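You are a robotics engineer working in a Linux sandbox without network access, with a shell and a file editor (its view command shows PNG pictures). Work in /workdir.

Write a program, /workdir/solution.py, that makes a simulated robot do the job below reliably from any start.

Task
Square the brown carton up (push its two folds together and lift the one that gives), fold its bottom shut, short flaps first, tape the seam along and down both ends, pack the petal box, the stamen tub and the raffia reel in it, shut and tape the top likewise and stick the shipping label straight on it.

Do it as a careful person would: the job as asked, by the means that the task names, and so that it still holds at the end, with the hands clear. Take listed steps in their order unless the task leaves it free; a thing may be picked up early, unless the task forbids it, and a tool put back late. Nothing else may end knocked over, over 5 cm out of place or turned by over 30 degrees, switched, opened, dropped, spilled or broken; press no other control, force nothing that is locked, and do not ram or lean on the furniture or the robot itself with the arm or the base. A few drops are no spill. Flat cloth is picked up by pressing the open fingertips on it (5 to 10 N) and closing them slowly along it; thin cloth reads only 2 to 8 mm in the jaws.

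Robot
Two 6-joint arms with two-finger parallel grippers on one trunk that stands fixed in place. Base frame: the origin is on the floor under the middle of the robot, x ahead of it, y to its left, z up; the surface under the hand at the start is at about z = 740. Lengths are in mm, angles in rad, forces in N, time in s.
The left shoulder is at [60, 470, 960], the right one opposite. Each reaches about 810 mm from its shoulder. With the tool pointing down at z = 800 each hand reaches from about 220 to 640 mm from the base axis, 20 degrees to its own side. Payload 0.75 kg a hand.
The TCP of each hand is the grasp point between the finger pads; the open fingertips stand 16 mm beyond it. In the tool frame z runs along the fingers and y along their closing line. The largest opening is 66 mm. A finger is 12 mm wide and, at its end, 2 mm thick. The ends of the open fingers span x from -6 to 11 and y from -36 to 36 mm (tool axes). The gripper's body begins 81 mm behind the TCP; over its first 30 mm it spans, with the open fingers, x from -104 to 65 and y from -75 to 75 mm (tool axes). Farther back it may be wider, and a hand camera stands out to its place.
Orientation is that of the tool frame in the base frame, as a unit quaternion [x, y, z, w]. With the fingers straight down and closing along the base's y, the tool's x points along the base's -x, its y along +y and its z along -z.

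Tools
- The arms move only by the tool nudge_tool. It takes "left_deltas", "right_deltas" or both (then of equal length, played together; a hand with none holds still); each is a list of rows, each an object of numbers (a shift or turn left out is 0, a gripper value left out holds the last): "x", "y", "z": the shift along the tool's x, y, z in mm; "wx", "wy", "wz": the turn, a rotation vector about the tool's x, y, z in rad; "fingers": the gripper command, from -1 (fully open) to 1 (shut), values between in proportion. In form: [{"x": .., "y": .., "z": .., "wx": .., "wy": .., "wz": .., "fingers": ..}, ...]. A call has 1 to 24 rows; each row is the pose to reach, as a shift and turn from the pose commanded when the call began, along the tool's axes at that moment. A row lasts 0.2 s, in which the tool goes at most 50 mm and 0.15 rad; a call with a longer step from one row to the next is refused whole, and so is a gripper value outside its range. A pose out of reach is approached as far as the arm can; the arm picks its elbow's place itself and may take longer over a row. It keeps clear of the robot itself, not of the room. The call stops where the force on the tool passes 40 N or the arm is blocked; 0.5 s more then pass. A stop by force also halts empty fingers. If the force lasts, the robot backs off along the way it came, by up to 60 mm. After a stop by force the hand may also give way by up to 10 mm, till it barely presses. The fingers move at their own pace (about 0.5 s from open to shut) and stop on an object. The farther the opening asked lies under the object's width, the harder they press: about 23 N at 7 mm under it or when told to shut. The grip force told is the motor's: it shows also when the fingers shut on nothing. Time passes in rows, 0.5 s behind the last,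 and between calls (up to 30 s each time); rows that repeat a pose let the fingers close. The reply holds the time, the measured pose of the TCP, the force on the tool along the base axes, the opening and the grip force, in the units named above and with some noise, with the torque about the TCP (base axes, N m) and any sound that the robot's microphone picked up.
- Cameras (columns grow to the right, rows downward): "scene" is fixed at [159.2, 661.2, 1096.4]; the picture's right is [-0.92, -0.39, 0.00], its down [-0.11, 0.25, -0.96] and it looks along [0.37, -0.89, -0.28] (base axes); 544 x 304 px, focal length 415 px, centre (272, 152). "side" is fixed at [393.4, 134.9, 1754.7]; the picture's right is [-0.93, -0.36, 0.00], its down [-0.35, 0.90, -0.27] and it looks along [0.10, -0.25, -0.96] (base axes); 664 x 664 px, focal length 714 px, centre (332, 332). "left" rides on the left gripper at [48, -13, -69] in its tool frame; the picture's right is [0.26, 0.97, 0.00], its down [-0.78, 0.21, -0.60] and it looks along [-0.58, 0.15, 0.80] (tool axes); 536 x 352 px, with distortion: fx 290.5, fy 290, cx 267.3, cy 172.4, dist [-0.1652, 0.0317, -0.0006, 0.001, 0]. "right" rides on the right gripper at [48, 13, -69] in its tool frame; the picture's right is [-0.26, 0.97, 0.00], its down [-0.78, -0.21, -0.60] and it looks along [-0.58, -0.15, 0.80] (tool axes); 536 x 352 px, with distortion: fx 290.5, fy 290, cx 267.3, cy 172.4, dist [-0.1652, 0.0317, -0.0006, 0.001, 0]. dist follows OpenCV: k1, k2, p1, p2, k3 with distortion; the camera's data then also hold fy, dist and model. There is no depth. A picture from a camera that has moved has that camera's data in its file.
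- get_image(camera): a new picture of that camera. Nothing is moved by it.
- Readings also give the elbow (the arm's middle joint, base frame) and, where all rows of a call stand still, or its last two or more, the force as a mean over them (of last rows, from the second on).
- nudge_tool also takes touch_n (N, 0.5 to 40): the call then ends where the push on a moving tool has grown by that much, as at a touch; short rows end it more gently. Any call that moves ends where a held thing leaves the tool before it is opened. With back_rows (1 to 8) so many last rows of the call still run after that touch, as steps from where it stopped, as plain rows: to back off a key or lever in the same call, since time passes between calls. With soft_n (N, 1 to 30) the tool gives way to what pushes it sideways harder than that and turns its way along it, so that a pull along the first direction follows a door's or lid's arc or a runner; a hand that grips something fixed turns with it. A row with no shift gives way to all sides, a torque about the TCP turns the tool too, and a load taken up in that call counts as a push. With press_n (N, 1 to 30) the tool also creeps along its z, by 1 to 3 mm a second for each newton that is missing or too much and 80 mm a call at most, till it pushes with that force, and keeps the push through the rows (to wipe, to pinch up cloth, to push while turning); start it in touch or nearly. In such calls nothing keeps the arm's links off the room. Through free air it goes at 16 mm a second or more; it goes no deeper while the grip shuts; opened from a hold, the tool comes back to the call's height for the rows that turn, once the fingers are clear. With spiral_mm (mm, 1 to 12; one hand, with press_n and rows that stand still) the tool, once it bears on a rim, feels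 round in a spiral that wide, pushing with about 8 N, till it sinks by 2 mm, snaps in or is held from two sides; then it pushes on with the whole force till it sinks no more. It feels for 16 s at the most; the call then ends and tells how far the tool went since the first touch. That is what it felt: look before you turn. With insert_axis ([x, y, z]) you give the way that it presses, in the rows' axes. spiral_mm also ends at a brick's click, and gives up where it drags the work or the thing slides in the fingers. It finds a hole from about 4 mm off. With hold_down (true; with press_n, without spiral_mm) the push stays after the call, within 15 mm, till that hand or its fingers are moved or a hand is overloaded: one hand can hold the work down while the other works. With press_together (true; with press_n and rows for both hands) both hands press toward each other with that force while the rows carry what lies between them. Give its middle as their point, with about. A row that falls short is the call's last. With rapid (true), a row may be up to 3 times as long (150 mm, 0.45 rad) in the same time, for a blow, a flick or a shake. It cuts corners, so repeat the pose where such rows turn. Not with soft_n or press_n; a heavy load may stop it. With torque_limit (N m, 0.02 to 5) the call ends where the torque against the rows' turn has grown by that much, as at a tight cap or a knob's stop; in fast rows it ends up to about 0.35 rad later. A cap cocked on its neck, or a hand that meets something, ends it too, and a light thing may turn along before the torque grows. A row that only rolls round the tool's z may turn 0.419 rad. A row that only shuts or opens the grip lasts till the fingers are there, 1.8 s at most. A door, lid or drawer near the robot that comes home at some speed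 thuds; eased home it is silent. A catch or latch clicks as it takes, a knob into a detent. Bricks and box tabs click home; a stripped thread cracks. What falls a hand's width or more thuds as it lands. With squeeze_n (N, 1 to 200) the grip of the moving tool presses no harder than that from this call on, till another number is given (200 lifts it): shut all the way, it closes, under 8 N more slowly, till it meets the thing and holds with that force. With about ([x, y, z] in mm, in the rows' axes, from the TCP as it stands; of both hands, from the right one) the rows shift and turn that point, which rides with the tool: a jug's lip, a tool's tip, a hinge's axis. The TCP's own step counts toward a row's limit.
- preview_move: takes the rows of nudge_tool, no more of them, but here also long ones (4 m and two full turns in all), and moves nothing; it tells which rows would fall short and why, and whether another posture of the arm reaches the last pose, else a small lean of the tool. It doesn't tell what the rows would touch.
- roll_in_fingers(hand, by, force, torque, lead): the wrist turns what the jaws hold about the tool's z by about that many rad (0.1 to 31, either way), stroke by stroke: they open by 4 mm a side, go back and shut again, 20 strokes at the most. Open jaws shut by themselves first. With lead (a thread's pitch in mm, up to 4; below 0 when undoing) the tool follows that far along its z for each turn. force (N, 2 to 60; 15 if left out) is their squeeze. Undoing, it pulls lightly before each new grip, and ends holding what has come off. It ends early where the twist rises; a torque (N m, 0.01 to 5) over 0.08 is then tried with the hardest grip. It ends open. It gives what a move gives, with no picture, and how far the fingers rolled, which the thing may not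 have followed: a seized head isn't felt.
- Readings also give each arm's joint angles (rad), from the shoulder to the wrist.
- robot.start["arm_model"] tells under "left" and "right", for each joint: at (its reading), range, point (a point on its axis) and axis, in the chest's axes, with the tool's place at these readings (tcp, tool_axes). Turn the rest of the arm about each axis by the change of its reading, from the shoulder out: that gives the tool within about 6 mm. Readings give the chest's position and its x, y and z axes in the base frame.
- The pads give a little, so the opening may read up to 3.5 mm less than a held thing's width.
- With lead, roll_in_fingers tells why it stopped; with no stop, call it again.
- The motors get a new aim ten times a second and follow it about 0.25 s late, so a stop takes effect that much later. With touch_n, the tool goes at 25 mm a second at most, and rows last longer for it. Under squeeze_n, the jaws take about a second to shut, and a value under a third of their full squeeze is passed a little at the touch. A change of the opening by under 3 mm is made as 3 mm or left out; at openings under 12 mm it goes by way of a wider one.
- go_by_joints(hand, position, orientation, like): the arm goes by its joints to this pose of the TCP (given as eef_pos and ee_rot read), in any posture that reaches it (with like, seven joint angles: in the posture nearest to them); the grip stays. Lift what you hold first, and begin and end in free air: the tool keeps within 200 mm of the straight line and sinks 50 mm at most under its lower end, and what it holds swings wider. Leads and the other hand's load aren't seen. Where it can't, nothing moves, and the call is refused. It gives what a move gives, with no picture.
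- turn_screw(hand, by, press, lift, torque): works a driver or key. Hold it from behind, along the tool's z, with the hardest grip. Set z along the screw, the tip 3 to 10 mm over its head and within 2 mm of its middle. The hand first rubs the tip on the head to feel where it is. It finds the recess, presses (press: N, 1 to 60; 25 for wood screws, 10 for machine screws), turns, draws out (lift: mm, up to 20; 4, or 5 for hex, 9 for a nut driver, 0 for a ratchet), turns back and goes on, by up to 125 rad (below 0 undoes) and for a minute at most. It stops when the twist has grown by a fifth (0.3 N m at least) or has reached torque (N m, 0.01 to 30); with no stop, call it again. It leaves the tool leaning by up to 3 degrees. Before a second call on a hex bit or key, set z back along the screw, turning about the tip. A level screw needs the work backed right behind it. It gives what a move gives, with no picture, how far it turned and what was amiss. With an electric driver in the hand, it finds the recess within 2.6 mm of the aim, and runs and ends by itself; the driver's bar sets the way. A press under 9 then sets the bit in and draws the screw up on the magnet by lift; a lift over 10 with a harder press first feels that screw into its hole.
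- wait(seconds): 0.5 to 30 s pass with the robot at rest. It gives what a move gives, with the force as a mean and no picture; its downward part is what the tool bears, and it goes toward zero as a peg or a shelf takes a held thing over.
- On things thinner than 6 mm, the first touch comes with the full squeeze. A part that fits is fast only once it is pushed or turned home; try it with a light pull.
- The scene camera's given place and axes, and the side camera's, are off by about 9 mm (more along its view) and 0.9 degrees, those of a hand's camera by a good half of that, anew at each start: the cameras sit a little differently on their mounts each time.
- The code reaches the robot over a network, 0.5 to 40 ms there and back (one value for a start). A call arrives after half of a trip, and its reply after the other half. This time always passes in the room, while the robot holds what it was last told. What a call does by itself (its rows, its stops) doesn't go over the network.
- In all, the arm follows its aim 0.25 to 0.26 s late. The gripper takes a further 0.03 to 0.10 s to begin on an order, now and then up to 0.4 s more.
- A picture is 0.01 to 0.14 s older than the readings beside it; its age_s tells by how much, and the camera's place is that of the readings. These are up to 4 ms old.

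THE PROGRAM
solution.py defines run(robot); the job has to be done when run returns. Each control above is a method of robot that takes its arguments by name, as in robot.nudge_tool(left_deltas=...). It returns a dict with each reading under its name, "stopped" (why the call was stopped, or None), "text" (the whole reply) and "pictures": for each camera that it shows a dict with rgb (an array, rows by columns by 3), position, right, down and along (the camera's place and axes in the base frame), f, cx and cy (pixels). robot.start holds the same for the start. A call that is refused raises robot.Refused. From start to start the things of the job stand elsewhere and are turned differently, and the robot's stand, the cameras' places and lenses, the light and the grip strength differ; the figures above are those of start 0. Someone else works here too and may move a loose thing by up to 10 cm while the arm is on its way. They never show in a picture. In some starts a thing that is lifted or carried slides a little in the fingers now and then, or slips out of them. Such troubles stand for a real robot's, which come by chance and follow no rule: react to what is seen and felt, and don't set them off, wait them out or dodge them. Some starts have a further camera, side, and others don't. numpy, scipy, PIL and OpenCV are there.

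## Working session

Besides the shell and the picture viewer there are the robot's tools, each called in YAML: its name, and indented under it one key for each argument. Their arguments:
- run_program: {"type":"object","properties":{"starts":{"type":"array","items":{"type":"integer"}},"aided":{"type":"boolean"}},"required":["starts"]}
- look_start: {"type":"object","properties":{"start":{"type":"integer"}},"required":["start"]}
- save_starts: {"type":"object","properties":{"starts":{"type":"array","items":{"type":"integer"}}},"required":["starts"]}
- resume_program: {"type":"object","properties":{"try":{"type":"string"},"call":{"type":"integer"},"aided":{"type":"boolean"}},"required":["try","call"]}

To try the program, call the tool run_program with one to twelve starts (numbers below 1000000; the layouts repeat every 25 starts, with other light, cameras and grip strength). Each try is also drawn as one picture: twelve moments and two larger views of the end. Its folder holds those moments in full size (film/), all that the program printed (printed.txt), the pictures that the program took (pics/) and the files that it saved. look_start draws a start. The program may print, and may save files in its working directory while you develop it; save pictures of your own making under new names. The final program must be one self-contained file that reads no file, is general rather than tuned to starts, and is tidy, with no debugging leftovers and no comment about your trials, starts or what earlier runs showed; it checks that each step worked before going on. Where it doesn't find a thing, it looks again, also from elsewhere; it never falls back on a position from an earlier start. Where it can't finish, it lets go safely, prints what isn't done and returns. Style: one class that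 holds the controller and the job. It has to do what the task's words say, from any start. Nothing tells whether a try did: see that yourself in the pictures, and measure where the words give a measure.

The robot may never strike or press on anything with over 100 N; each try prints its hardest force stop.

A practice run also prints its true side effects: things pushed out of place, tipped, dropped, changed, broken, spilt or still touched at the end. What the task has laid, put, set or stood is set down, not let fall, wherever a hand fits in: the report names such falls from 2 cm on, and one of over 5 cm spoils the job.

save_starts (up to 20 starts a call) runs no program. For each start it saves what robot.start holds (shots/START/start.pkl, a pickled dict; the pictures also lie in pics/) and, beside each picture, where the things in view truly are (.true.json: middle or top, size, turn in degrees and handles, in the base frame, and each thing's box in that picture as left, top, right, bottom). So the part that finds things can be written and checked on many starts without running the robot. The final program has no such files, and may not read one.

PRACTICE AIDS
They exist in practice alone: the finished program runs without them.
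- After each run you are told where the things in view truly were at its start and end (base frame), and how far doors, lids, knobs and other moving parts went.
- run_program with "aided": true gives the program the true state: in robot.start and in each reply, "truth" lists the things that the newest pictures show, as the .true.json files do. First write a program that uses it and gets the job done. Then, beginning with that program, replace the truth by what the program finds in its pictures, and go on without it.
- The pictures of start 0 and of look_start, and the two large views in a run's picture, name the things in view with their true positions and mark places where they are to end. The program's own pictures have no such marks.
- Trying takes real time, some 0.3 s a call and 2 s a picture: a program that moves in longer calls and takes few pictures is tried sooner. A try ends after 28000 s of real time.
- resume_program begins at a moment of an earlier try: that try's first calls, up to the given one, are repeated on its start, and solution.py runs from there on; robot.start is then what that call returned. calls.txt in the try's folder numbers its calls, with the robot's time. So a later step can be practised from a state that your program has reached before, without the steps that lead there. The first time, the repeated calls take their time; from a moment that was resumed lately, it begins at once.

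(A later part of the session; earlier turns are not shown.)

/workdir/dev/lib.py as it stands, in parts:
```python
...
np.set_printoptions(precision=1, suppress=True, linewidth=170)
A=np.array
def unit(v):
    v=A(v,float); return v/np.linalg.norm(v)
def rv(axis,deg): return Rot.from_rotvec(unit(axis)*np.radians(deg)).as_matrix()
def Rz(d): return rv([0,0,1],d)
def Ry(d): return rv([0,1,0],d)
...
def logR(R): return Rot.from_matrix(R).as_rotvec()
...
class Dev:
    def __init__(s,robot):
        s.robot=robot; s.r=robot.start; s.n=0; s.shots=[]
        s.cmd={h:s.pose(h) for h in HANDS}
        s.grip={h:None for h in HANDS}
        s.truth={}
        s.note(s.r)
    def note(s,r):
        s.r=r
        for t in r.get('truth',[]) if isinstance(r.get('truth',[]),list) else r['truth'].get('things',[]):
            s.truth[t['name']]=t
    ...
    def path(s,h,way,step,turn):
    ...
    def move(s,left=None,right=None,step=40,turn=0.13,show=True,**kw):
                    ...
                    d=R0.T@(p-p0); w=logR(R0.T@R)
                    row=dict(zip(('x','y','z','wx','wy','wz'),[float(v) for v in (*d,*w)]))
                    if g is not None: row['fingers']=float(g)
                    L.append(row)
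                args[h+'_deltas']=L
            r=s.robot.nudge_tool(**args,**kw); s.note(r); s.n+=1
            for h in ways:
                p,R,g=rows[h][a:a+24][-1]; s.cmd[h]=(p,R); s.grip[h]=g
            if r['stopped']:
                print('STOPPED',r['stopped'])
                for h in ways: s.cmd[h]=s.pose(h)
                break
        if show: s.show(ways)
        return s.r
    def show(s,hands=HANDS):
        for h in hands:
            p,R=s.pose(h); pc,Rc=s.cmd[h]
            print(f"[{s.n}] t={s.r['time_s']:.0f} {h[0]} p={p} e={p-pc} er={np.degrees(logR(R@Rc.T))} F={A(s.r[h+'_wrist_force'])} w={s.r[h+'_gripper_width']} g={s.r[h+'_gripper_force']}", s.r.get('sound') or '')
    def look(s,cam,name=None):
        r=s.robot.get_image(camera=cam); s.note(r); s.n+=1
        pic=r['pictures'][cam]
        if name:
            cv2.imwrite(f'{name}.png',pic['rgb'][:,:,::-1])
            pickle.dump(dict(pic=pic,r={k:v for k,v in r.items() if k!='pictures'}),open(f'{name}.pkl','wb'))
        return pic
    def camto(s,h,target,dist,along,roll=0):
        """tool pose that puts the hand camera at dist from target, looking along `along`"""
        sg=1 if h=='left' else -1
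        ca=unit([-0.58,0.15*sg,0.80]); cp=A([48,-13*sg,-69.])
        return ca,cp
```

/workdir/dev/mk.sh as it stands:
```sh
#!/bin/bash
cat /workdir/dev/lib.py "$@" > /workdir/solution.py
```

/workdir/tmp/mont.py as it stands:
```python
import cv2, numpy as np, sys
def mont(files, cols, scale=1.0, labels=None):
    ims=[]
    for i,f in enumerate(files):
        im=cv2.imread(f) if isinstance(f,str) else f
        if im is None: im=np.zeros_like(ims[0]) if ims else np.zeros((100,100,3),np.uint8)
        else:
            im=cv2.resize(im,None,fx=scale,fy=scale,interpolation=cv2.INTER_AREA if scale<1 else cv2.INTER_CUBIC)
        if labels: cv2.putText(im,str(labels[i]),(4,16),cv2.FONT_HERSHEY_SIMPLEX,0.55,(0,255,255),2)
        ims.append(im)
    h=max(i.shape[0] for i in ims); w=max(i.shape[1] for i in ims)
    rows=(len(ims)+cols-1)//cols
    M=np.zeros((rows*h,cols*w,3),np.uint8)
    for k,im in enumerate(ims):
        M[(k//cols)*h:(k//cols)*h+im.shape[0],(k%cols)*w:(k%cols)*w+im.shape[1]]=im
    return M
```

View /workdir/tmp/a.png

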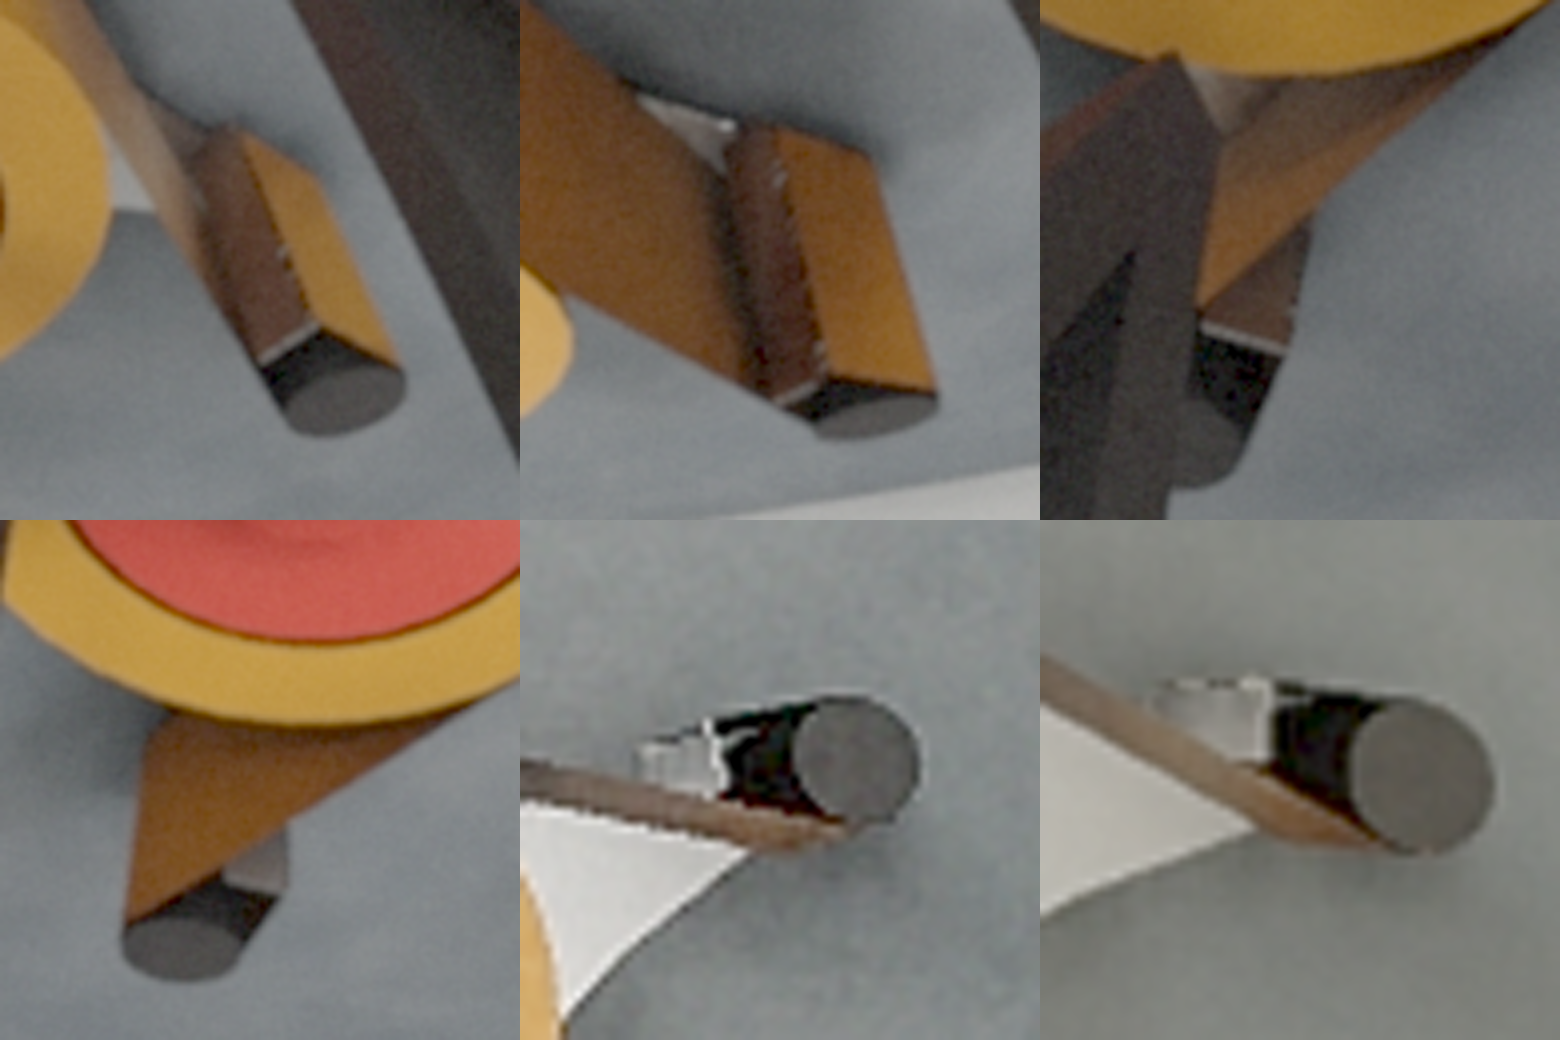

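View /workdir/runs/004_start10/film.png

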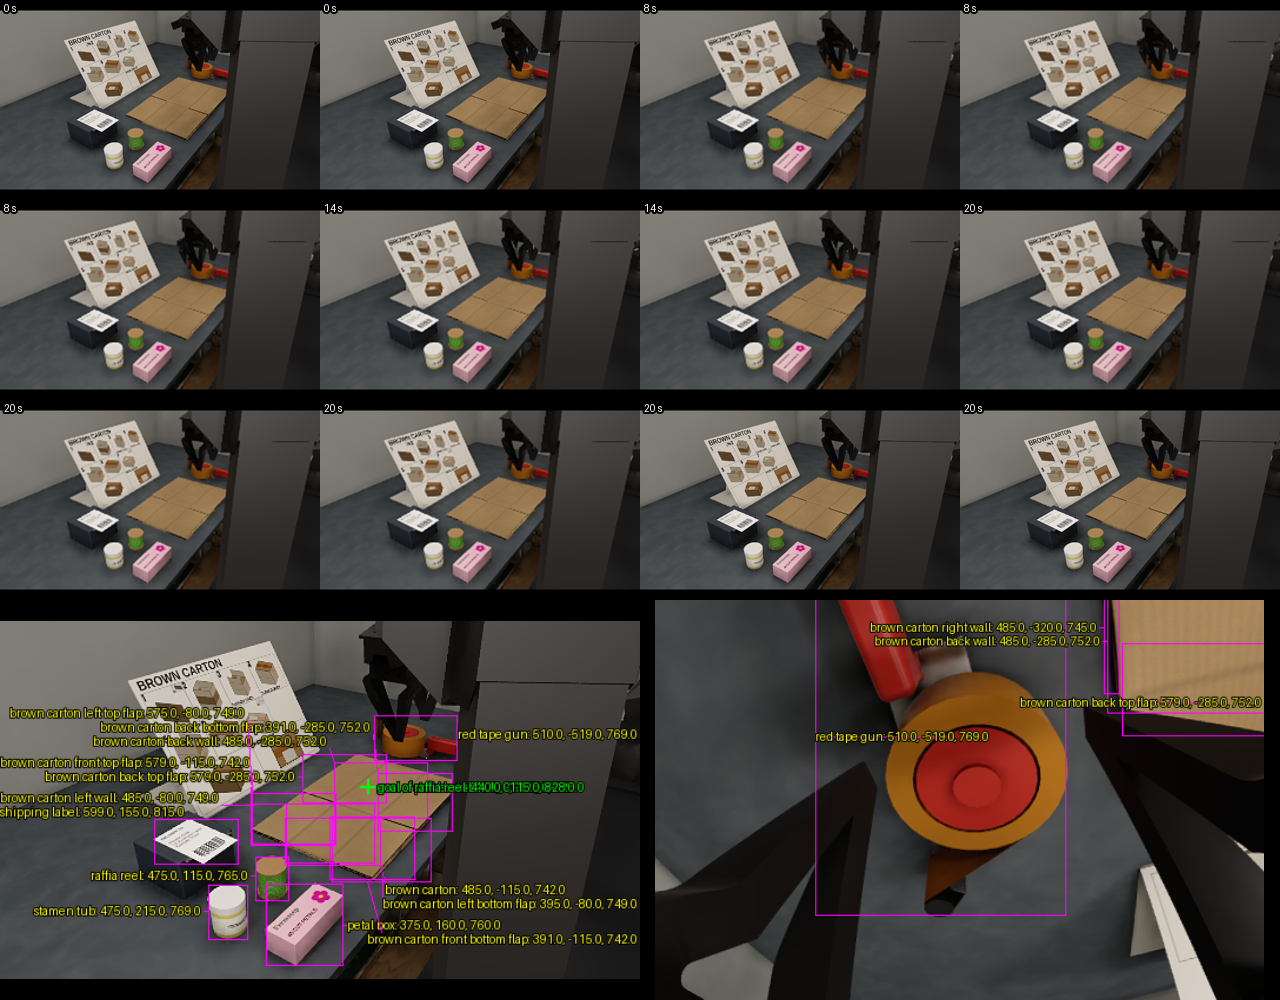

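```bash
cd /workdir; python3 -c "import mujoco" 2>&1 | tail -1; python3 -c "import matplotlib" 2>&1 | tail -1; which gcc g++; cat > tmp/ortho.py <<'E'
import numpy as np, cv2, pickle
def project(pic,P):
    P=np.asarray(P,float); d=P-pic['position']
    z=d@pic['along']; x=d@pic['right']/z; y=d@pic['down']/z
    ok=z>1
    if 'dist' in pic:
        k1,k2,p1,p2,k3=pic['dist']; r2=x*x+y*y; ok&=r2<2.2
        g=1+k1*r2+k2*r2**2+k3*r2**3
        x,y=x*g+2*p1*x*y+p2*(r2+2*x*x), y*g+p1*(r2+2*y*y)+2*p2*x*y
    u=pic['f']*x+pic['cx']; v=pic.get('fy',pic['f'])*y+pic['cy']
    return np.stack([np.where(ok,u,-1e4),np.where(ok,v,-1e4)],-1)
def ortho(pic,z,x0=150,x1=850,y0=-750,y1=450,mm=2.0,grid=100):
    xs=np.arange(x1,x0,-mm); ys=np.arange(y1,y0,-mm)
    X,Y=np.meshgrid(xs,ys,indexing='ij')
    uv=project(pic,np.stack([X,Y,np.full_like(X,z)],-1)).astype(np.float32)-0.5
    im=cv2.remap(pic['rgb'][:,:,::-1],uv[...,0],uv[...,1],cv2.INTER_CUBIC)
    if grid:
        o=im.copy()
        for x in range(int(np.ceil(x0/grid))*grid,int(x1),grid):
            r=int(round((x1-x)/mm)); cv2.line(o,(0,r),(im.shape[1],r),(255,255,0),1); cv2.putText(im,str(x),(0,r-2),0,0.35,(0,255,255));cv2.putText(o,str(x),(0,r-2),0,0.35,(0,255,255))
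        for y in range(int(np.ceil(y0/grid))*grid,int(y1),grid):
            c=int(round((y1-y)/mm)); cv2.line(o,(c,0),(c,im.shape[0]),(255,255,0),1); cv2.putText(im,str(y),(c+1,10),0,0.35,(0,255,255));cv2.putText(o,str(y),(c+1,10),0,0.35,(0,255,255))
        im=cv2.addWeighted(im,0.75,o,0.25,0)
    return im
E
python3 -c "
import sys; sys.path.insert(0,'tmp')
from mont import *; from ortho import *
L=[]
for s in range(25):
    d=pickle.load(open(f'shots/{s}/start.pkl','rb'))
    a=ortho(d['pictures']['side'],745,mm=3.2,y0=-780,y1=420,x0=130,x1=850); b=ortho(d['pictures']['scene'],745,mm=3.2,y0=-780,y1=420,x0=130,x1=850)
    m=a.max(2)<70; a[m&(b.max(2)>a.max(2))]=b[m&(b.max(2)>a.max(2))]
    L.append(a)
cv2.imwrite('tmp/a.png',mont(L,5,1,list(range(25))))
"
```

```text
ModuleNotFoundError: No module named 'matplotlib'which: no gcc in (/usr/local/sbin:/usr/local/bin:/usr/sbin:/usr/bin:/sbin:/bin)
which: no g++ in (/usr/local/sbin:/usr/local/bin:/usr/sbin:/usr/bin:/sbin:/bin)
```

View /workdir/tmp/a.png

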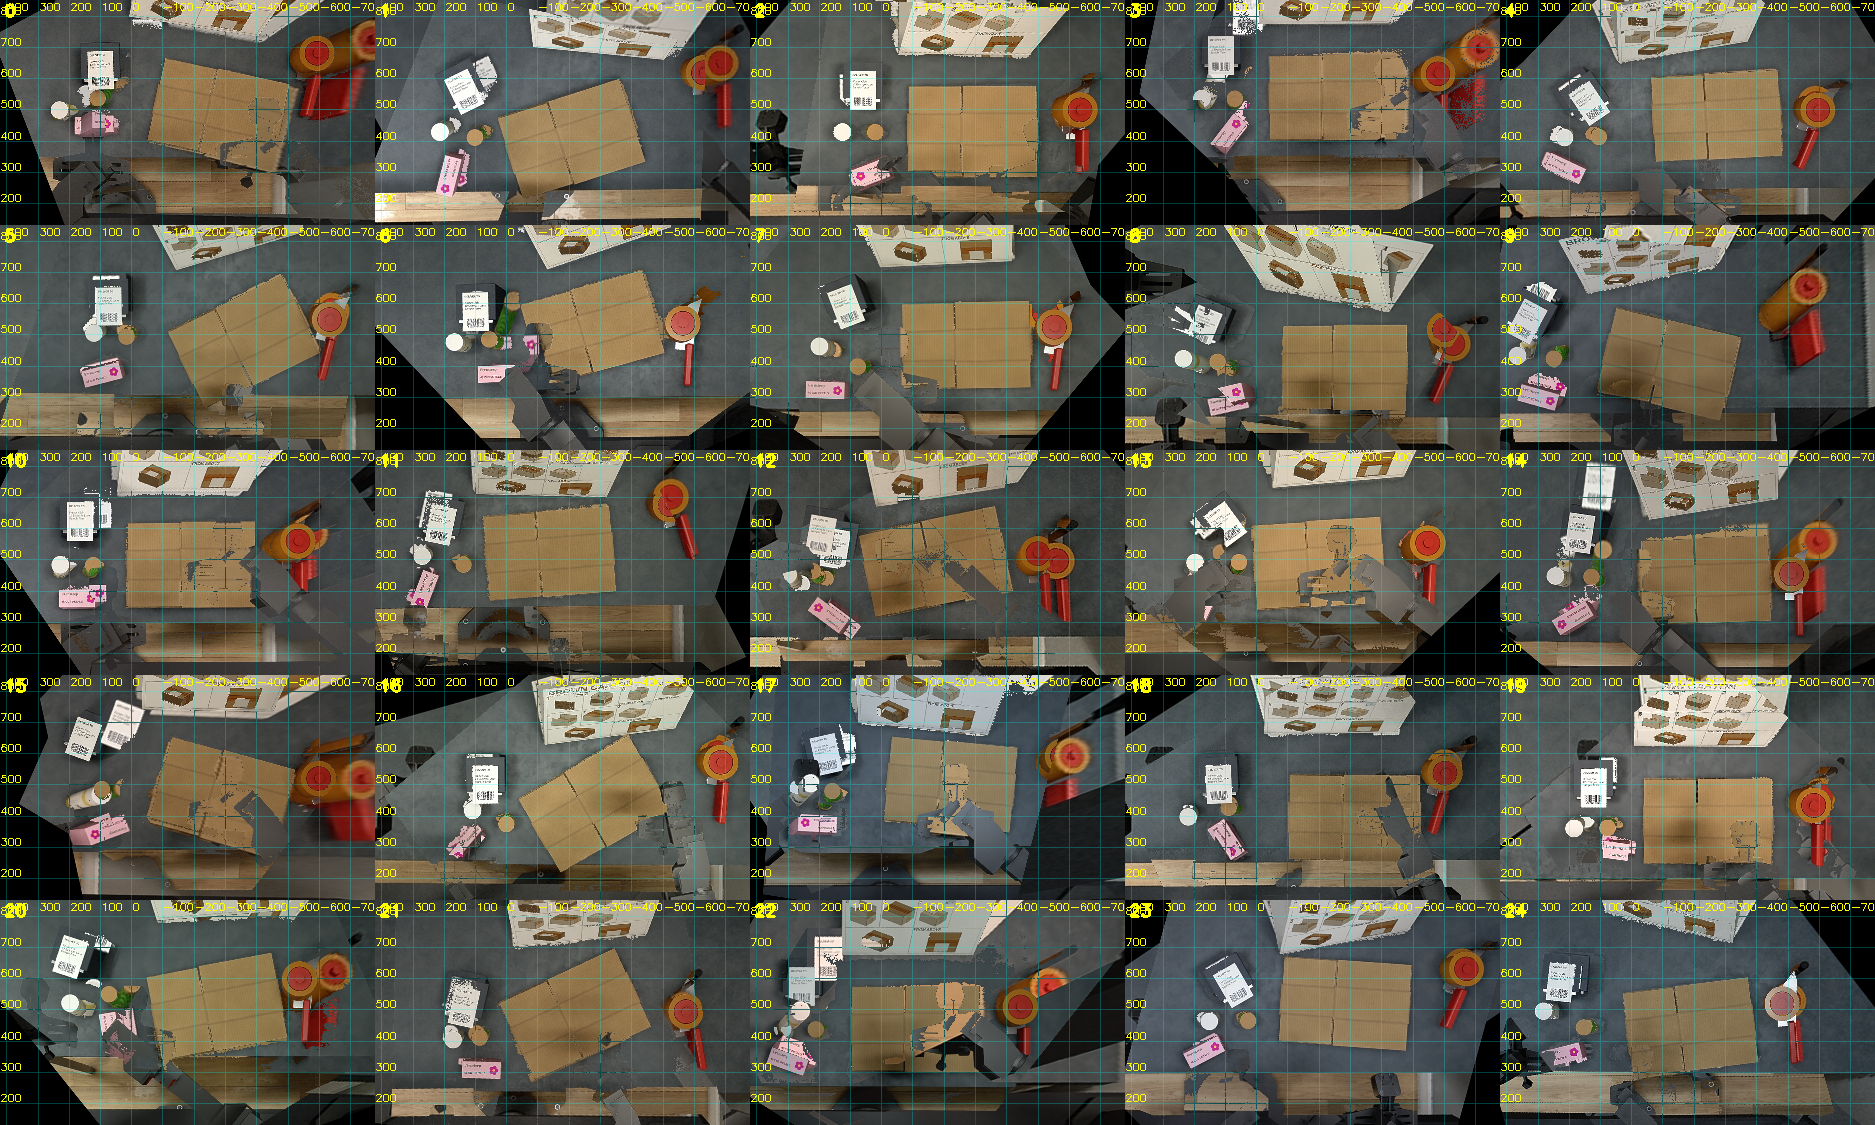

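```bash
cd /workdir; python3 - <<'E'
import re
s=open('dev/lib.py').read()
s=s.replace("""    def note(s,r):
        s.r=r
""","""    def note(s,r):
        s.r={**s.r,**r}
""")
s=s.replace("""            if r['stopped']:
                print('STOPPED'""","""            s.log.append(dict(rows={h:rows[h][a:a+24] for h in ways},r={k:v for k,v in r.items() if k not in('pictures','truth')})); pickle.dump(s.log,open('log.pkl','wb'))
            extra=[l for l in r['text'].split('\\n') if not l.startswith(('left','right','chest','time_s'))]
            if extra: print('  TEXT',extra)
            if r['stopped']:
                print('STOPPED'""")
s=s.replace("s.shots=[]","s.log=[]")
s=s.replace("""    def camto(""","""    def angles(s):
        print('   ',' '.join(f"{n[13:].replace(' flap','').replace('bottom','b').replace('top','t')}={t['now']:.0f}" for n,t in sorted(s.truth.items()) if 'now' in t), [ (t['centre'],t['yaw'],t.get('tilt')) for n,t in s.truth.items() if n=='brown carton'])
    def camto(""")
open('dev/lib.py','w').write(s)
E
cat > dev/e2.py <<'E'
def run(robot):
    d=Dev(robot)
    t=d.truth['brown carton']; c=A([*t['centre'][:2],740.]); th=t['yaw']+90; C=Rz(th)
    W=lambda x,y,z: c+C@A([x,y,z])
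    RL=tool(th-90,20); RR=tool(th+90,20)
    tip=A([-6,0,16.])
    L=lambda y,z:(W(0,y,z)-RL@tip,RL); Rr=lambda y,z:(W(0,y,z)-RR@tip,RR)
    d.move(left=L(140,80),right=Rr(-310,80))
    d.move(left=L(140,20),right=Rr(-310,20),step=20)
    d.look('left','a1'); d.look('right','a2')
    d.move(left=L(140,-3),right=Rr(-310,-3),step=8)
    d.look('left','a3'); d.look('right','a4')
    d.move(left=L(115,-3),right=Rr(-285,-3),step=8)
    d.look('scene','b0'); d.angles()
    for i,a in enumerate([10,20,35,55,75,90,105]):
        a=np.radians(a)
        d.move(right=Rr(-120-162*np.cos(a),162*np.sin(a)-5),step=10)
        d.look('scene',f'b{i+1}'); d.angles()
    d.move(right=Rr(-200,160),step=10)
    d.look('scene','b8'); d.angles()
    robot.wait(seconds=10)
    d.look('side','b9'); d.angles()
E
cat > dev/v.py <<'E'
#!/usr/bin/env python3
"""v.py [run] pattern cols scale : montage of saved pictures of the last run"""
import sys,glob,os,re; sys.path.insert(0,'/workdir/tmp')
from mont import *
a=sys.argv[1:]
run=a.pop(0) if a[0].startswith('runs/') else sorted(glob.glob('/workdir/runs/*'),key=os.path.getmtime)[-1]
fs=[]
for pat in a[0].split(','):
    fs+=sorted(glob.glob(f'{run}/{pat}.png'),key=lambda f:[int(x) if x.isdigit() else x for x in re.split(r'(\d+)',f)])
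g=float(a[3]) if len(a)>3 else 0.75
ims=[(255*(cv2.imread(f)/255.)**g).astype(np.uint8) for f in fs]
ims=[cv2.resize(i,None,fx=352/i.shape[0],fy=352/i.shape[0],interpolation=cv2.INTER_AREA) if i.shape[0]>400 and len(set(j.shape for j in ims))>1 else i for i in ims]
cv2.imwrite('/workdir/tmp/a.png',mont(ims,int(a[1]),float(a[2]),[os.path.basename(f)[:-4] for f in fs]))
print(run,len(fs))
E
chmod +x dev/v.py; dev/mk.sh dev/e2.py
```

```text
(no output)
```

run_program:
  starts: [9]
  aided: true

```text
start 9: the program ran to its end; ended at 31 s after 27 calls; force stops 0; side effects: none; picture: runs/005_start9/film.png
truly, at the start (base frame, mm): brown carton middle [433.0, -36.0, 742.0], turned -104.0 degrees; petal box middle [319.0, 286.0, 760.0], turned -106.0 degrees; brown carton inside top [390.0, -25.0, 828.0], turned -104.0 degrees; stamen tub middle [453.0, 343.0, 769.0], turned -90.0 degrees; raffia reel middle [442.0, 235.0, 765.0], turned -84.0 degrees; shipping label middle [560.0, 308.0, 815.0], turned -118.0 degrees; brown carton left bottom flap middle [354.0, 19.0, 749.0], turned to 0.0 degrees (shut 90.0, open 0.0); brown carton front bottom flap middle [342.0, -14.0, 742.0], turned to 0.0 degrees (shut 90.0, open 0.0); brown carton left wall middle [441.0, -2.0, 749.0], turned to 2.0 degrees (shut 90.0, open 0.0); brown carton back bottom flap middle [302.0, -179.0, 752.0], turned to 0.0 degrees (shut 90.0, open 0.0); brown carton back wall middle [393.0, -201.0, 752.0], turned to 178.0 degrees (shut 90.0, open 0.0); brown carton left top flap middle [529.0, -23.0, 749.0], turned to 0.0 degrees (shut 90.0, open 0.0); brown carton front top flap middle [524.0, -58.0, 742.0], turned to 0.0 degrees (shut 90.0, open 0.0); brown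 carton back top flap middle [484.0, -223.0, 752.0], turned to 0.0 degrees (shut 90.0, open 0.0); label feeder middle [583.0, 296.0, 777.0], turned -118.0 degrees; carton leaflet middle [776.0, -47.0, 873.0], turned -77.0 degrees
truly, at the end (base frame, mm): brown carton middle [434.0, -35.0, 742.0], turned -104.0 degrees; petal box middle [319.0, 286.0, 760.0], turned -106.0 degrees; brown carton inside top [391.0, -24.0, 828.0], turned -104.0 degrees; stamen tub middle [453.0, 343.0, 769.0], turned -90.0 degrees; raffia reel middle [442.0, 235.0, 765.0], turned -84.0 degrees; shipping label middle [560.0, 308.0, 815.0], turned -118.0 degrees; brown carton left wall middle [442.0, -1.0, 749.0], turned to 2.0 degrees (shut 90.0, open 0.0); brown carton left top flap middle [530.0, -23.0, 749.0], turned to 0.0 degrees (shut 90.0, open 0.0); brown carton left bottom flap middle [355.0, 21.0, 749.0], turned to 0.0 degrees (shut 90.0, open 0.0); brown carton front top flap middle [525.0, -58.0, 742.0], turned to 0.0 degrees (shut 90.0, open 0.0); brown carton back wall middle [393.0, -200.0, 752.0], turned to 178.0 degrees (shut 90.0, open 0.0); brown carton front bottom flap middle [343.0, -12.0, 742.0], turned to 0.0 degrees (shut 90.0, open 0.0); brown carton back top flap middle [484.0, -222.0, 752.0], turned to 0.0 degrees (shut 90.0, open 0.0); brown carton back bottom flap middle [302.0, -177.0, 752.0], turned to 0.0 degrees (shut 90.0, open 0.0); label feeder middle [583.0, 296.0, 777.0], turned -118.0 degrees; carton leaflet middle [776.0, -47.0, 873.0], turned -77.0 degrees
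truly, parts that move: brown carton left bottom flap turns from 90 (shut) to 0 (open) degrees: 0 at the start, 0 to 0 on the way, 0 at the end; brown carton front bottom flap turns from 90 (shut) to 0 (open) degrees: 0 at the start, 0 to 0 on the way, 0 at the end; brown carton left wall turns from 90 (shut) to 0 (open) degrees: 2 at the start, 2 to 2 on the way, 2 at the end; brown carton back bottom flap turns from 90 (shut) to 0 (open) degrees: 0 at the start, 0 to 0 on the way, 0 at the end; brown carton back wall turns from 90 (shut) to 0 (open) degrees: 178 at the start, 178 to 178 on the way, 178 at the end; brown carton left top flap turns from 90 (shut) to 0 (open) degrees: 0 at the start, 0 to 0 on the way, 0 at the end; brown carton front top flap turns from 90 (shut) to 0 (open) degrees: 0 at the start, 0 to 0 on the way, 0 at the end; brown carton back top flap turns from 90 (shut) to 0 (open) degrees: 0 at the start, 0 to 0 on the way, 0 at the end
r=[ 1.3 -0.1  0.1] F=[-4.8 -1.7  3.5] w=66.1 g=0.1 
    back b=0 back t=0 back wall=178 front b=0 front t=0 left b=0 left t=0 left wall=2 right b=-0 right t=-0 right wall=2 [([433.0, -36.0, 742.0], -104.0, 0)]
[10] t=8 r p=[ 356.5 -318.2  769.7] e=[-6.2 -0.2 -6.4] er=[ 0.5  1.5 -0.2] F=[-1.2 -0.7 -4.2] w=66.1 g=0.1 
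    back b=0 back t=0 back wall=178 front b=0 front t=0 left b=0 left t=0 left wall=2 right b=-0 right t=-0 right wall=2 [([434.0, -35.0, 742.0], -104.0, 0)]
[12] t=10 r p=[ 359.1 -311.1  796.8] e=[-5.4 -0.2 -6.6] er=[ 0.5  1.5 -0.2] F=[-1.1 -0.7 -5.5] w=66.1 g=0.1 
    back b=0 back t=0 back wall=178 front b=0 front t=0 left b=0 left t=0 left wall=2 right b=-0 right t=-0 right wall=2 [([434.0, -35.0, 742.0], -104.0, 0)]
[14] t=11 r p=[ 364.9 -293.3  832.6] e=[-4.3 -1.3 -8.3] er=[ 0.3  1.4 -0.1] F=[ 0.1 -0.5 -5.1] w=66.1 g=0.0 
    back b=0 back t=0 back wall=178 front b=0 front t=0 left b=0 left t=0 left wall=2 right b=-0 right t=-0 right wall=2 [([434.0, -35.0, 742.0], -104.0, 0)]
[16] t=13 r p=[ 374.5 -255.6  871.4] e=[-4.3 -2.2 -9.3] er=[ 0.1  1.4 -0.1] F=[-0.9 -0.2 -4.9] w=66.1 g=0.0 
    back b=0 back t=0 back wall=178 front b=0 front t=0 left b=0 left t=0 left wall=2 right b=-0 right t=-0 right wall=2 [([434.0, -35.0, 742.0], -104.0, 0)]
[18] t=14 r p=[ 389.8 -206.2  908.9] e=[-1.3 -2.3  4.4] er=[ 1.  -0.3 -0.1] F=[-5.9 -4.5 -0.7] w=66.1 g=0.1 
    back b=0 back t=0 back wall=178 front b=0 front t=0 left b=0 left t=0 left wall=2 right b=-0 right t=-0 right wall=2 [([434.0, -35.0, 742.0], -104.0, 0)]
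[20] t=16 r p=[ 400.9 -165.3  914.4] e=[-0.4 -2.1  4.4] er=[ 0.8 -0.3 -0.1] F=[-6.1 -5.6 -0.8] w=66.1 g=0.0 
    back b=0 back t=0 back wall=178 front b=0 front t=0 left b=0 left t=0 left wall=2 right b=-0 right t=-0 right wall=2 [([434.0, -35.0, 742.0], -104.0, 0)]
[22] t=18 r p=[ 411.5 -123.9  909.3] e=[ 0.1 -1.4  4.8] er=[ 0.8 -0.3 -0.1] F=[-6.4 -5.5 -0.2] w=66.1 g=0.0 
    back b=0 back t=0 back wall=178 front b=0 front t=0 left b=0 left t=0 left wall=2 right b=-0 right t=-0 right wall=2 [([434.0, -35.0, 742.0], -104.0, 0)]
[24] t=21 r p=[ 382.  -238.8  907.5] e=[ 0.1  2.  -5.5] er=[0.2 0.7 0.3] F=[ 6.9  3.9 -2.1] w=66.1 g=0.0 
    back b=0 back t=0 back wall=178 front b=0 front t=0 left b=0 left t=0 left wall=2 right b=-0 right t=-0 right wall=2 [([434.0, -35.0, 742.0], -104.0, 0)]
    back b=0 back t=0 back wall=178 front b=0 front t=0 left b=0 left t=0 left wall=2 right b=-0 right t=-0 right wall=2 [([434.0, -35.0, 742.0], -104.0, 0)]
```

```bash
cd /workdir; dev/v.py 'a?,b?' 4 0.8; cat $(ls -dt runs/* | head -1)/printed.txt
```

```text
/workdir/runs/005_start9 14
[1] t=4 l p=[470.  114.2 834.6] e=[0.4 3.6 1.6] er=[ 0.4 -0.2  0.3] F=[-7.9  5.5  0.5] w=66.1 g=0.0 
[1] t=4 r p=[ 359.4 -343.2  840.2] e=[4.1 4.4 7.2] er=[ 1.  -1.2  0.1] F=[1.6 0.6 2.1] w=66.1 g=0.1 
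[2] t=5 l p=[472.9 110.7 779.3] e=[3.3 0.1 6.3] er=[-0.  -0.6  0. ] F=[ 1.5 -1.6  1.8] w=66.1 g=0.1 
[2] t=5 r p=[ 360.1 -343.6  781. ] e=[4.8 4.  8. ] er=[ 1.3 -0.9  0.1] F=[ 1.3 -1.1  1.6] w=66.1 g=0.0 
[5] t=6 l p=[472.5 111.4 758. ] e=[2.9 0.8 8. ] er=[-0.  -0.6  0.1] F=[-3.8  3.4  7.9] w=65.5 g=0.1 
[5] t=6 r p=[ 359.1 -343.3  756.6] e=[3.8 4.3 6.6] er=[ 1.3 -0.8  0. ] F=[ 0.8 -0.7  2.3] w=66.1 g=0.0 
[8] t=7 l p=[476.1  99.5 758.2] e=[12.6 13.1  8.2] er=[ 0.2 -0.8  1.7] F=[-6.5 13.6 10. ] w=65.8 g=0.0 
[8] t=7 r p=[ 359.5 -320.7  755.3] e=[-1.9  2.6  5.3] er=[ 1.3 -0.1  0.1] F=[-4.8 -1.7  3.5] w=66.1 g=0.1 
    back b=0 back t=0 back wall=178 front b=0 front t=0 left b=0 left t=0 left wall=2 right b=-0 right t=-0 right wall=2 [([433.0, -36.0, 742.0], -104.0, 0)]
[10] t=8 r p=[ 356.5 -318.2  769.7] e=[-6.2 -0.2 -6.4] er=[ 0.5  1.5 -0.2] F=[-1.2 -0.7 -4.2] w=66.1 g=0.1 
    back b=0 back t=0 back wall=178 front b=0 front t=0 left b=0 left t=0 left wall=2 right b=-0 right t=-0 right wall=2 [([434.0, -35.0, 742.0], -104.0, 0)]
[12] t=10 r p=[ 359.1 -311.1  796.8] e=[-5.4 -0.2 -6.6] er=[ 0.5  1.5 -0.2] F=[-1.1 -0.7 -5.5] w=66.1 g=0.1 
    back b=0 back t=0 back wall=178 front b=0 front t=0 left b=0 left t=0 left wall=2 right b=-0 right t=-0 right wall=2 [([434.0, -35.0, 742.0], -104.0, 0)]
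[14] t=11 r p=[ 364.9 -293.3  832.6] e=[-4.3 -1.3 -8.3] er=[ 0.3  1.4 -0.1] F=[ 0.1 -0.5 -5.1] w=66.1 g=0.0 
    back b=0 back t=0 back wall=178 front b=0 front t=0 left b=0 left t=0 left wall=2 right b=-0 right t=-0 right wall=2 [([434.0, -35.0, 742.0], -104.0, 0)]
[16] t=13 r p=[ 374.5 -255.6  871.4] e=[-4.3 -2.2 -9.3] er=[ 0.1  1.4 -0.1] F=[-0.9 -0.2 -4.9] w=66.1 g=0.0 
    back b=0 back t=0 back wall=178 front b=0 front t=0 left b=0 left t=0 left wall=2 right b=-0 right t=-0 right wall=2 [([434.0, -35.0, 742.0], -104.0, 0)]
[18] t=14 r p=[ 389.8 -206.2  908.9] e=[-1.3 -2.3  4.4] er=[ 1.  -0.3 -0.1] F=[-5.9 -4.5 -0.7] w=66.1 g=0.1 
    back b=0 back t=0 back wall=178 front b=0 front t=0 left b=0 left t=0 left wall=2 right b=-0 right t=-0 right wall=2 [([434.0, -35.0, 742.0], -104.0, 0)]
[20] t=16 r p=[ 400.9 -165.3  914.4] e=[-0.4 -2.1  4.4] er=[ 0.8 -0.3 -0.1] F=[-6.1 -5.6 -0.8] w=66.1 g=0.0 
    back b=0 back t=0 back wall=178 front b=0 front t=0 left b=0 left t=0 left wall=2 right b=-0 right t=-0 right wall=2 [([434.0, -35.0, 742.0], -104.0, 0)]
[22] t=18 r p=[ 411.5 -123.9  909.3] e=[ 0.1 -1.4  4.8] er=[ 0.8 -0.3 -0.1] F=[-6.4 -5.5 -0.2] w=66.1 g=0.0 
    back b=0 back t=0 back wall=178 front b=0 front t=0 left b=0 left t=0 left wall=2 right b=-0 right t=-0 right wall=2 [([434.0, -35.0, 742.0], -104.0, 0)]
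[24] t=21 r p=[ 382.  -238.8  907.5] e=[ 0.1  2.  -5.5] er=[0.2 0.7 0.3] F=[ 6.9  3.9 -2.1] w=66.1 g=0.0 
    back b=0 back t=0 back wall=178 front b=0 front t=0 left b=0 left t=0 left wall=2 right b=-0 right t=-0 right wall=2 [([434.0, -35.0, 742.0], -104.0, 0)]
    back b=0 back t=0 back wall=178 front b=0 front t=0 left b=0 left t=0 left wall=2 right b=-0 right t=-0 right wall=2 [([434.0, -35.0, 742.0], -104.0, 0)]
```

View /workdir/tmp/a.png

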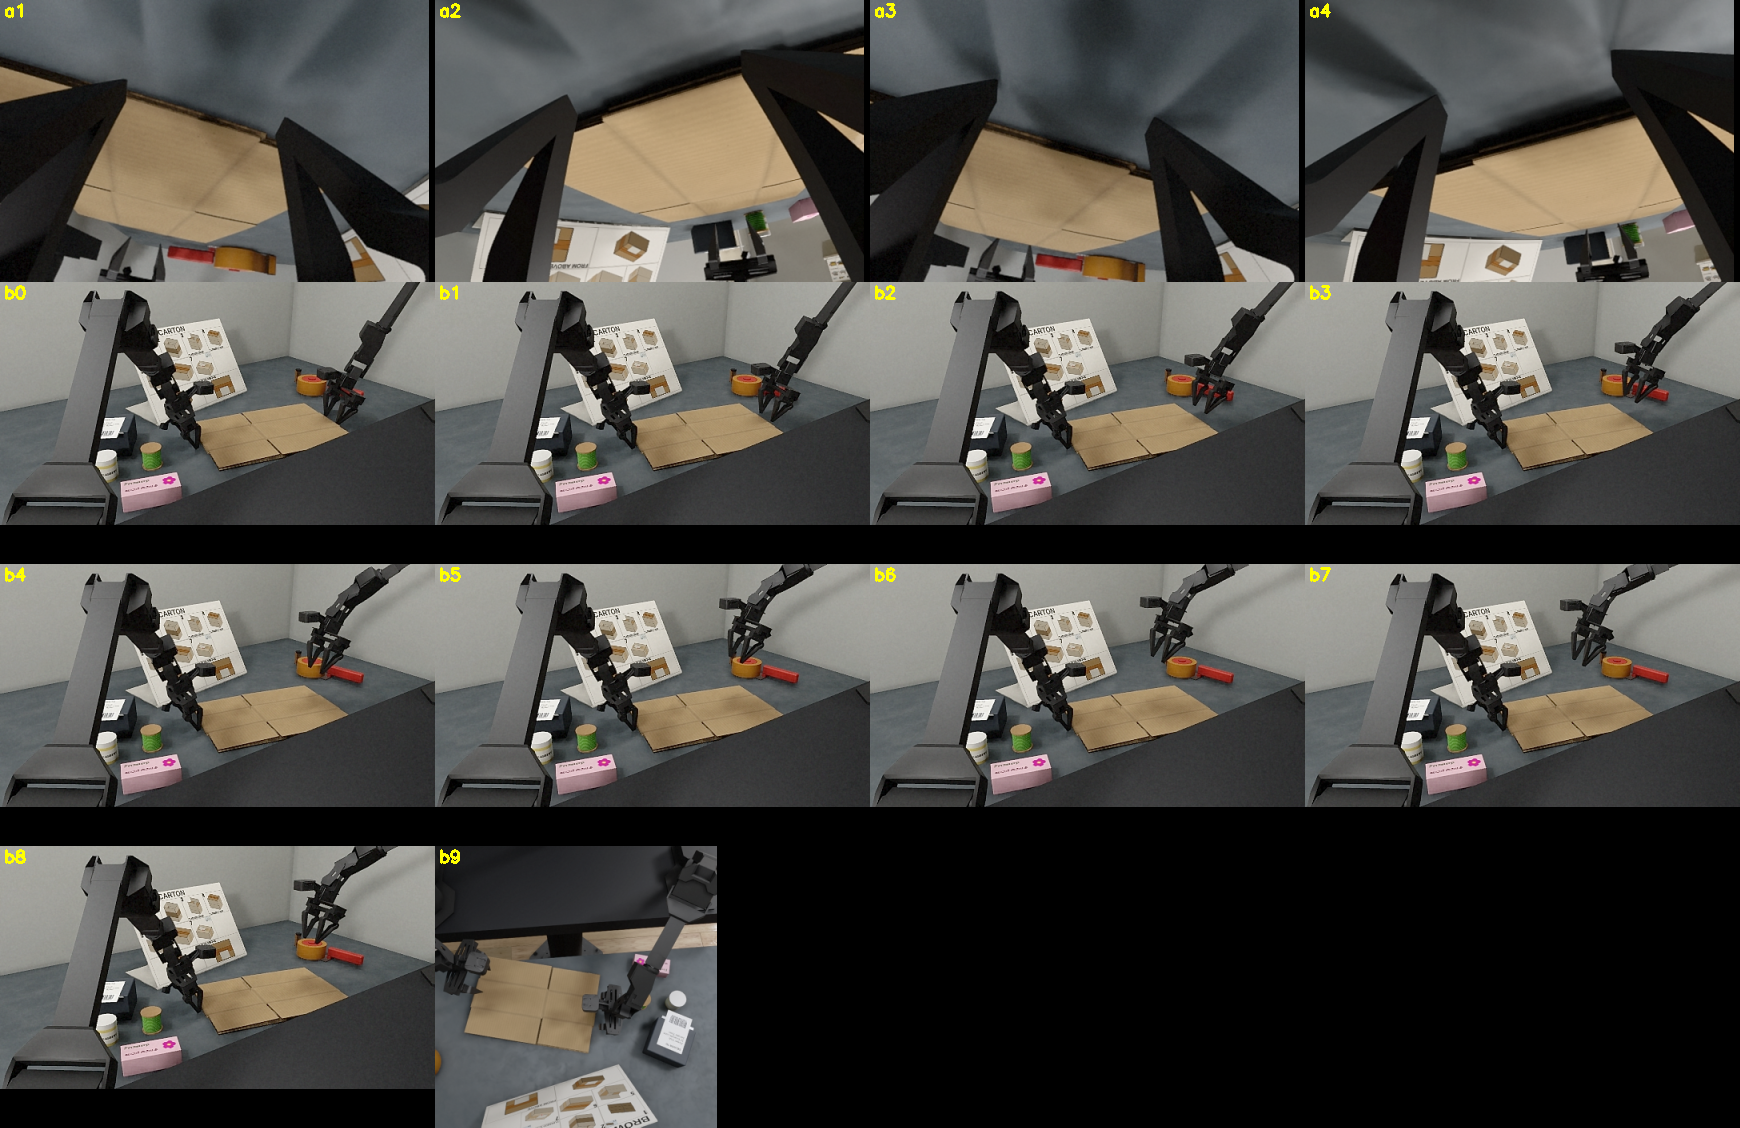

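```bash
cd /workdir; python3 - <<'E'
s=open('dev/lib.py').read()
s=s.replace("A=np.array\n","""A=np.array
import builtins
def print(*a):
    with open('out.txt','a') as f: builtins.print(*a,file=f)
""",1)
s=s.replace("""f"[{s.n}] t={s.r['time_s']:.0f} {h[0]} p={p} e={p-pc} er={np.degrees(logR(R@Rc.T))} F={A(s.r[h+'_wrist_force'])} w={s.r[h+'_gripper_width']} g={s.r[h+'_gripper_force']}", s.r.get('sound') or '')""",
"""f"[{s.n}] {h[0]} p={I(p)} e={I(p-pc)} F={I(s.r[h+'_wrist_force'])}"+(f" w={s.r[h+'_gripper_width']} g={s.r[h+'_gripper_force']:.0f}" if s.r[h+'_gripper_force']>1 else ''))""")
s=s.replace("def unit(v):","def I(v): return ','.join(str(int(round(x))) for x in v)\ndef unit(v):",1)
s=s.replace("""        print('   ',' '.join(f"{n[13:].replace(' flap','').replace('bottom','b').replace('top','t')}={t['now']:.0f}" for n,t in sorted(s.truth.items()) if 'now' in t), [ (t['centre'],t['yaw'],t.get('tilt')) for n,t in s.truth.items() if n=='brown carton'])""",
"""        g=lambda n:(f"{s.truth['brown carton '+n]['now']:.0f}" if 'brown carton '+n in s.truth else '?')
        t=s.truth.get('brown carton')
        print('    wall',g('left wall'),'bot FBLR',*[g(k+' bottom flap') for k in ('front','back','left','right')],'top',*[g(k+' top flap') for k in ('front','back','left','right')],t and (I(t['centre']),t['yaw'],t.get('tilt')))""")
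open('dev/lib.py','w').write(s)
s=open('dev/v.py').read()
s+="\nif os.path.exists(run+'/out.txt') and not os.environ.get('Q'): print(open(run+'/out.txt').read())\n"
open('dev/v.py','w').write(s)
E
cat > dev/e2.py <<'E'
def run(robot):
    d=Dev(robot)
    t=d.truth['brown carton']; c=A([*t['centre'][:2],740.]); th=t['yaw']+90; C=Rz(th)
    W=lambda x,y,z: c+C@A([x,y,z])
    RL=tool(th-90,20); RR=tool(th+90,20)
    tip=A([-6,0,16.])
    L=lambda y,z:(W(0,y,z)-RL@tip,RL); Rr=lambda y,z:(W(0,y,z)-RR@tip,RR)
    d.move(left=L(132,80),right=Rr(-310,80))
    d.move(left=L(130,-1),right=Rr(-305,-2),step=15)
    d.move(left=L(112,0),right=Rr(-270,-2),step=8)
    d.look('scene','b0'); d.angles()
    for i,a in enumerate([10,20,35,55,75,90,105]):
        a=np.radians(a)
        d.move(right=Rr(-120-150*np.cos(a),155*np.sin(a)),step=10)
        d.look('scene',f'b{i+1}'); d.angles()
    d.move(right=Rr(-200,160),step=10)
    d.look('scene','b8'); d.angles()
    robot.wait(seconds=10)
    d.look('side','b9'); d.angles()
E
dev/mk.sh dev/e2.py
```

```text
(no output)
```

run_program:
  starts: [9]
  aided: true

```text
start 9: the program ran to its end; ended at 31 s after 22 calls; force stops 1, the hardest at 40 N; side effects: carton left is still touched; picture: runs/006_start9/film.png
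truly, at the start (base frame, mm): brown carton middle [433.0, -36.0, 742.0], turned -104.0 degrees; petal box middle [319.0, 286.0, 760.0], turned -106.0 degrees; brown carton inside top [390.0, -25.0, 828.0], turned -104.0 degrees; stamen tub middle [453.0, 343.0, 769.0], turned -90.0 degrees; raffia reel middle [442.0, 235.0, 765.0], turned -84.0 degrees; shipping label middle [560.0, 308.0, 815.0], turned -118.0 degrees; brown carton left bottom flap middle [354.0, 19.0, 749.0], turned to 0.0 degrees (shut 90.0, open 0.0); brown carton front bottom flap middle [342.0, -14.0, 742.0], turned to 0.0 degrees (shut 90.0, open 0.0); brown carton left wall middle [441.0, -2.0, 749.0], turned to 2.0 degrees (shut 90.0, open 0.0); brown carton back bottom flap middle [302.0, -179.0, 752.0], turned to 0.0 degrees (shut 90.0, open 0.0); brown carton back wall middle [393.0, -201.0, 752.0], turned to 178.0 degrees (shut 90.0, open 0.0); brown carton left top flap middle [529.0, -23.0, 749.0], turned to 0.0 degrees (shut 90.0, open 0.0); brown carton front top flap middle [524.0, -58.0, 742.0], turned to 0.0 degrees (shut 90.0, open 0.0); brown carton back top flap middle [484.0, -223.0, 752.0], turned to 0.0 degrees (shut 90.0, open 0.0); label feeder middle [583.0, 296.0, 777.0], turned -118.0 degrees; carton leaflet middle [776.0, -47.0, 873.0], turned -77.0 degrees
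truly, at the end (base frame, mm): brown carton middle [456.0, -2.0, 742.0], turned -106.0 degrees; petal box middle [319.0, 286.0, 760.0], turned -106.0 degrees; brown carton inside top [413.0, 11.0, 828.0], turned -106.0 degrees; stamen tub middle [453.0, 343.0, 769.0], turned -90.0 degrees; raffia reel middle [442.0, 235.0, 765.0], turned -84.0 degrees; shipping label middle [560.0, 308.0, 815.0], turned -118.0 degrees; brown carton left wall middle [466.0, 32.0, 749.0], turned to 2.0 degrees (shut 90.0, open 0.0); brown carton left top flap middle [552.0, 6.0, 749.0], turned to 0.1 degrees (shut 90.0, open 0.0); brown carton left bottom flap middle [379.0, 57.0, 749.0], turned to 0.1 degrees (shut 90.0, open 0.0); brown carton front top flap middle [546.0, -28.0, 742.0], turned to -0.0 degrees (shut 90.0, open 0.0); brown carton front bottom flap middle [366.0, 24.0, 742.0], turned to 0.0 degrees (shut 90.0, open 0.0); brown carton back wall middle [408.0, -165.0, 752.0], turned to 178.0 degrees (shut 90.0, open 0.0); brown carton right bottom flap middle [312.0, -174.0, 745.0], turned to -0.1 degrees (shut 90.0, open 0.0); label feeder middle [583.0, 296.0, 777.0], turned -118.0 degrees; brown carton back bottom flap middle [318.0, -139.0, 751.0], turned to 0.4 degrees (shut 90.0, open 0.0); brown carton back top flap middle [498.0, -191.0, 751.0], turned to 0.4 degrees (shut 90.0, open 0.0)
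truly, parts that move: brown carton left bottom flap turns from 90 (shut) to 0 (open) degrees: 0 at the start, 0 to 0.1 on the way, 0.1 at the end; brown carton front bottom flap turns from 90 (shut) to 0 (open) degrees: 0 at the start, 0 to 0 on the way, 0 at the end; brown carton left wall turns from 90 (shut) to 0 (open) degrees: 2 at the start, 2 to 2.1 on the way, 2 at the end; brown carton back bottom flap turns from 90 (shut) to 0 (open) degrees: 0 at the start, 0 to 0.4 on the way, 0.4 at the end; brown carton back wall turns from 90 (shut) to 0 (open) degrees: 178 at the start, 178 to 178 on the way, 178 at the end; brown carton left top flap turns from 90 (shut) to 0 (open) degrees: 0 at the start, 0 to 0.1 on the way, 0.1 at the end; brown carton front top flap turns from 90 (shut) to 0 (open) degrees: 0 at the start, 0 to 0 on the way, -0 at the end; brown carton back top flap turns from 90 (shut) to 0 (open) degrees: 0 at the start, 0 to 0.4 on the way, 0.4 at the end
```

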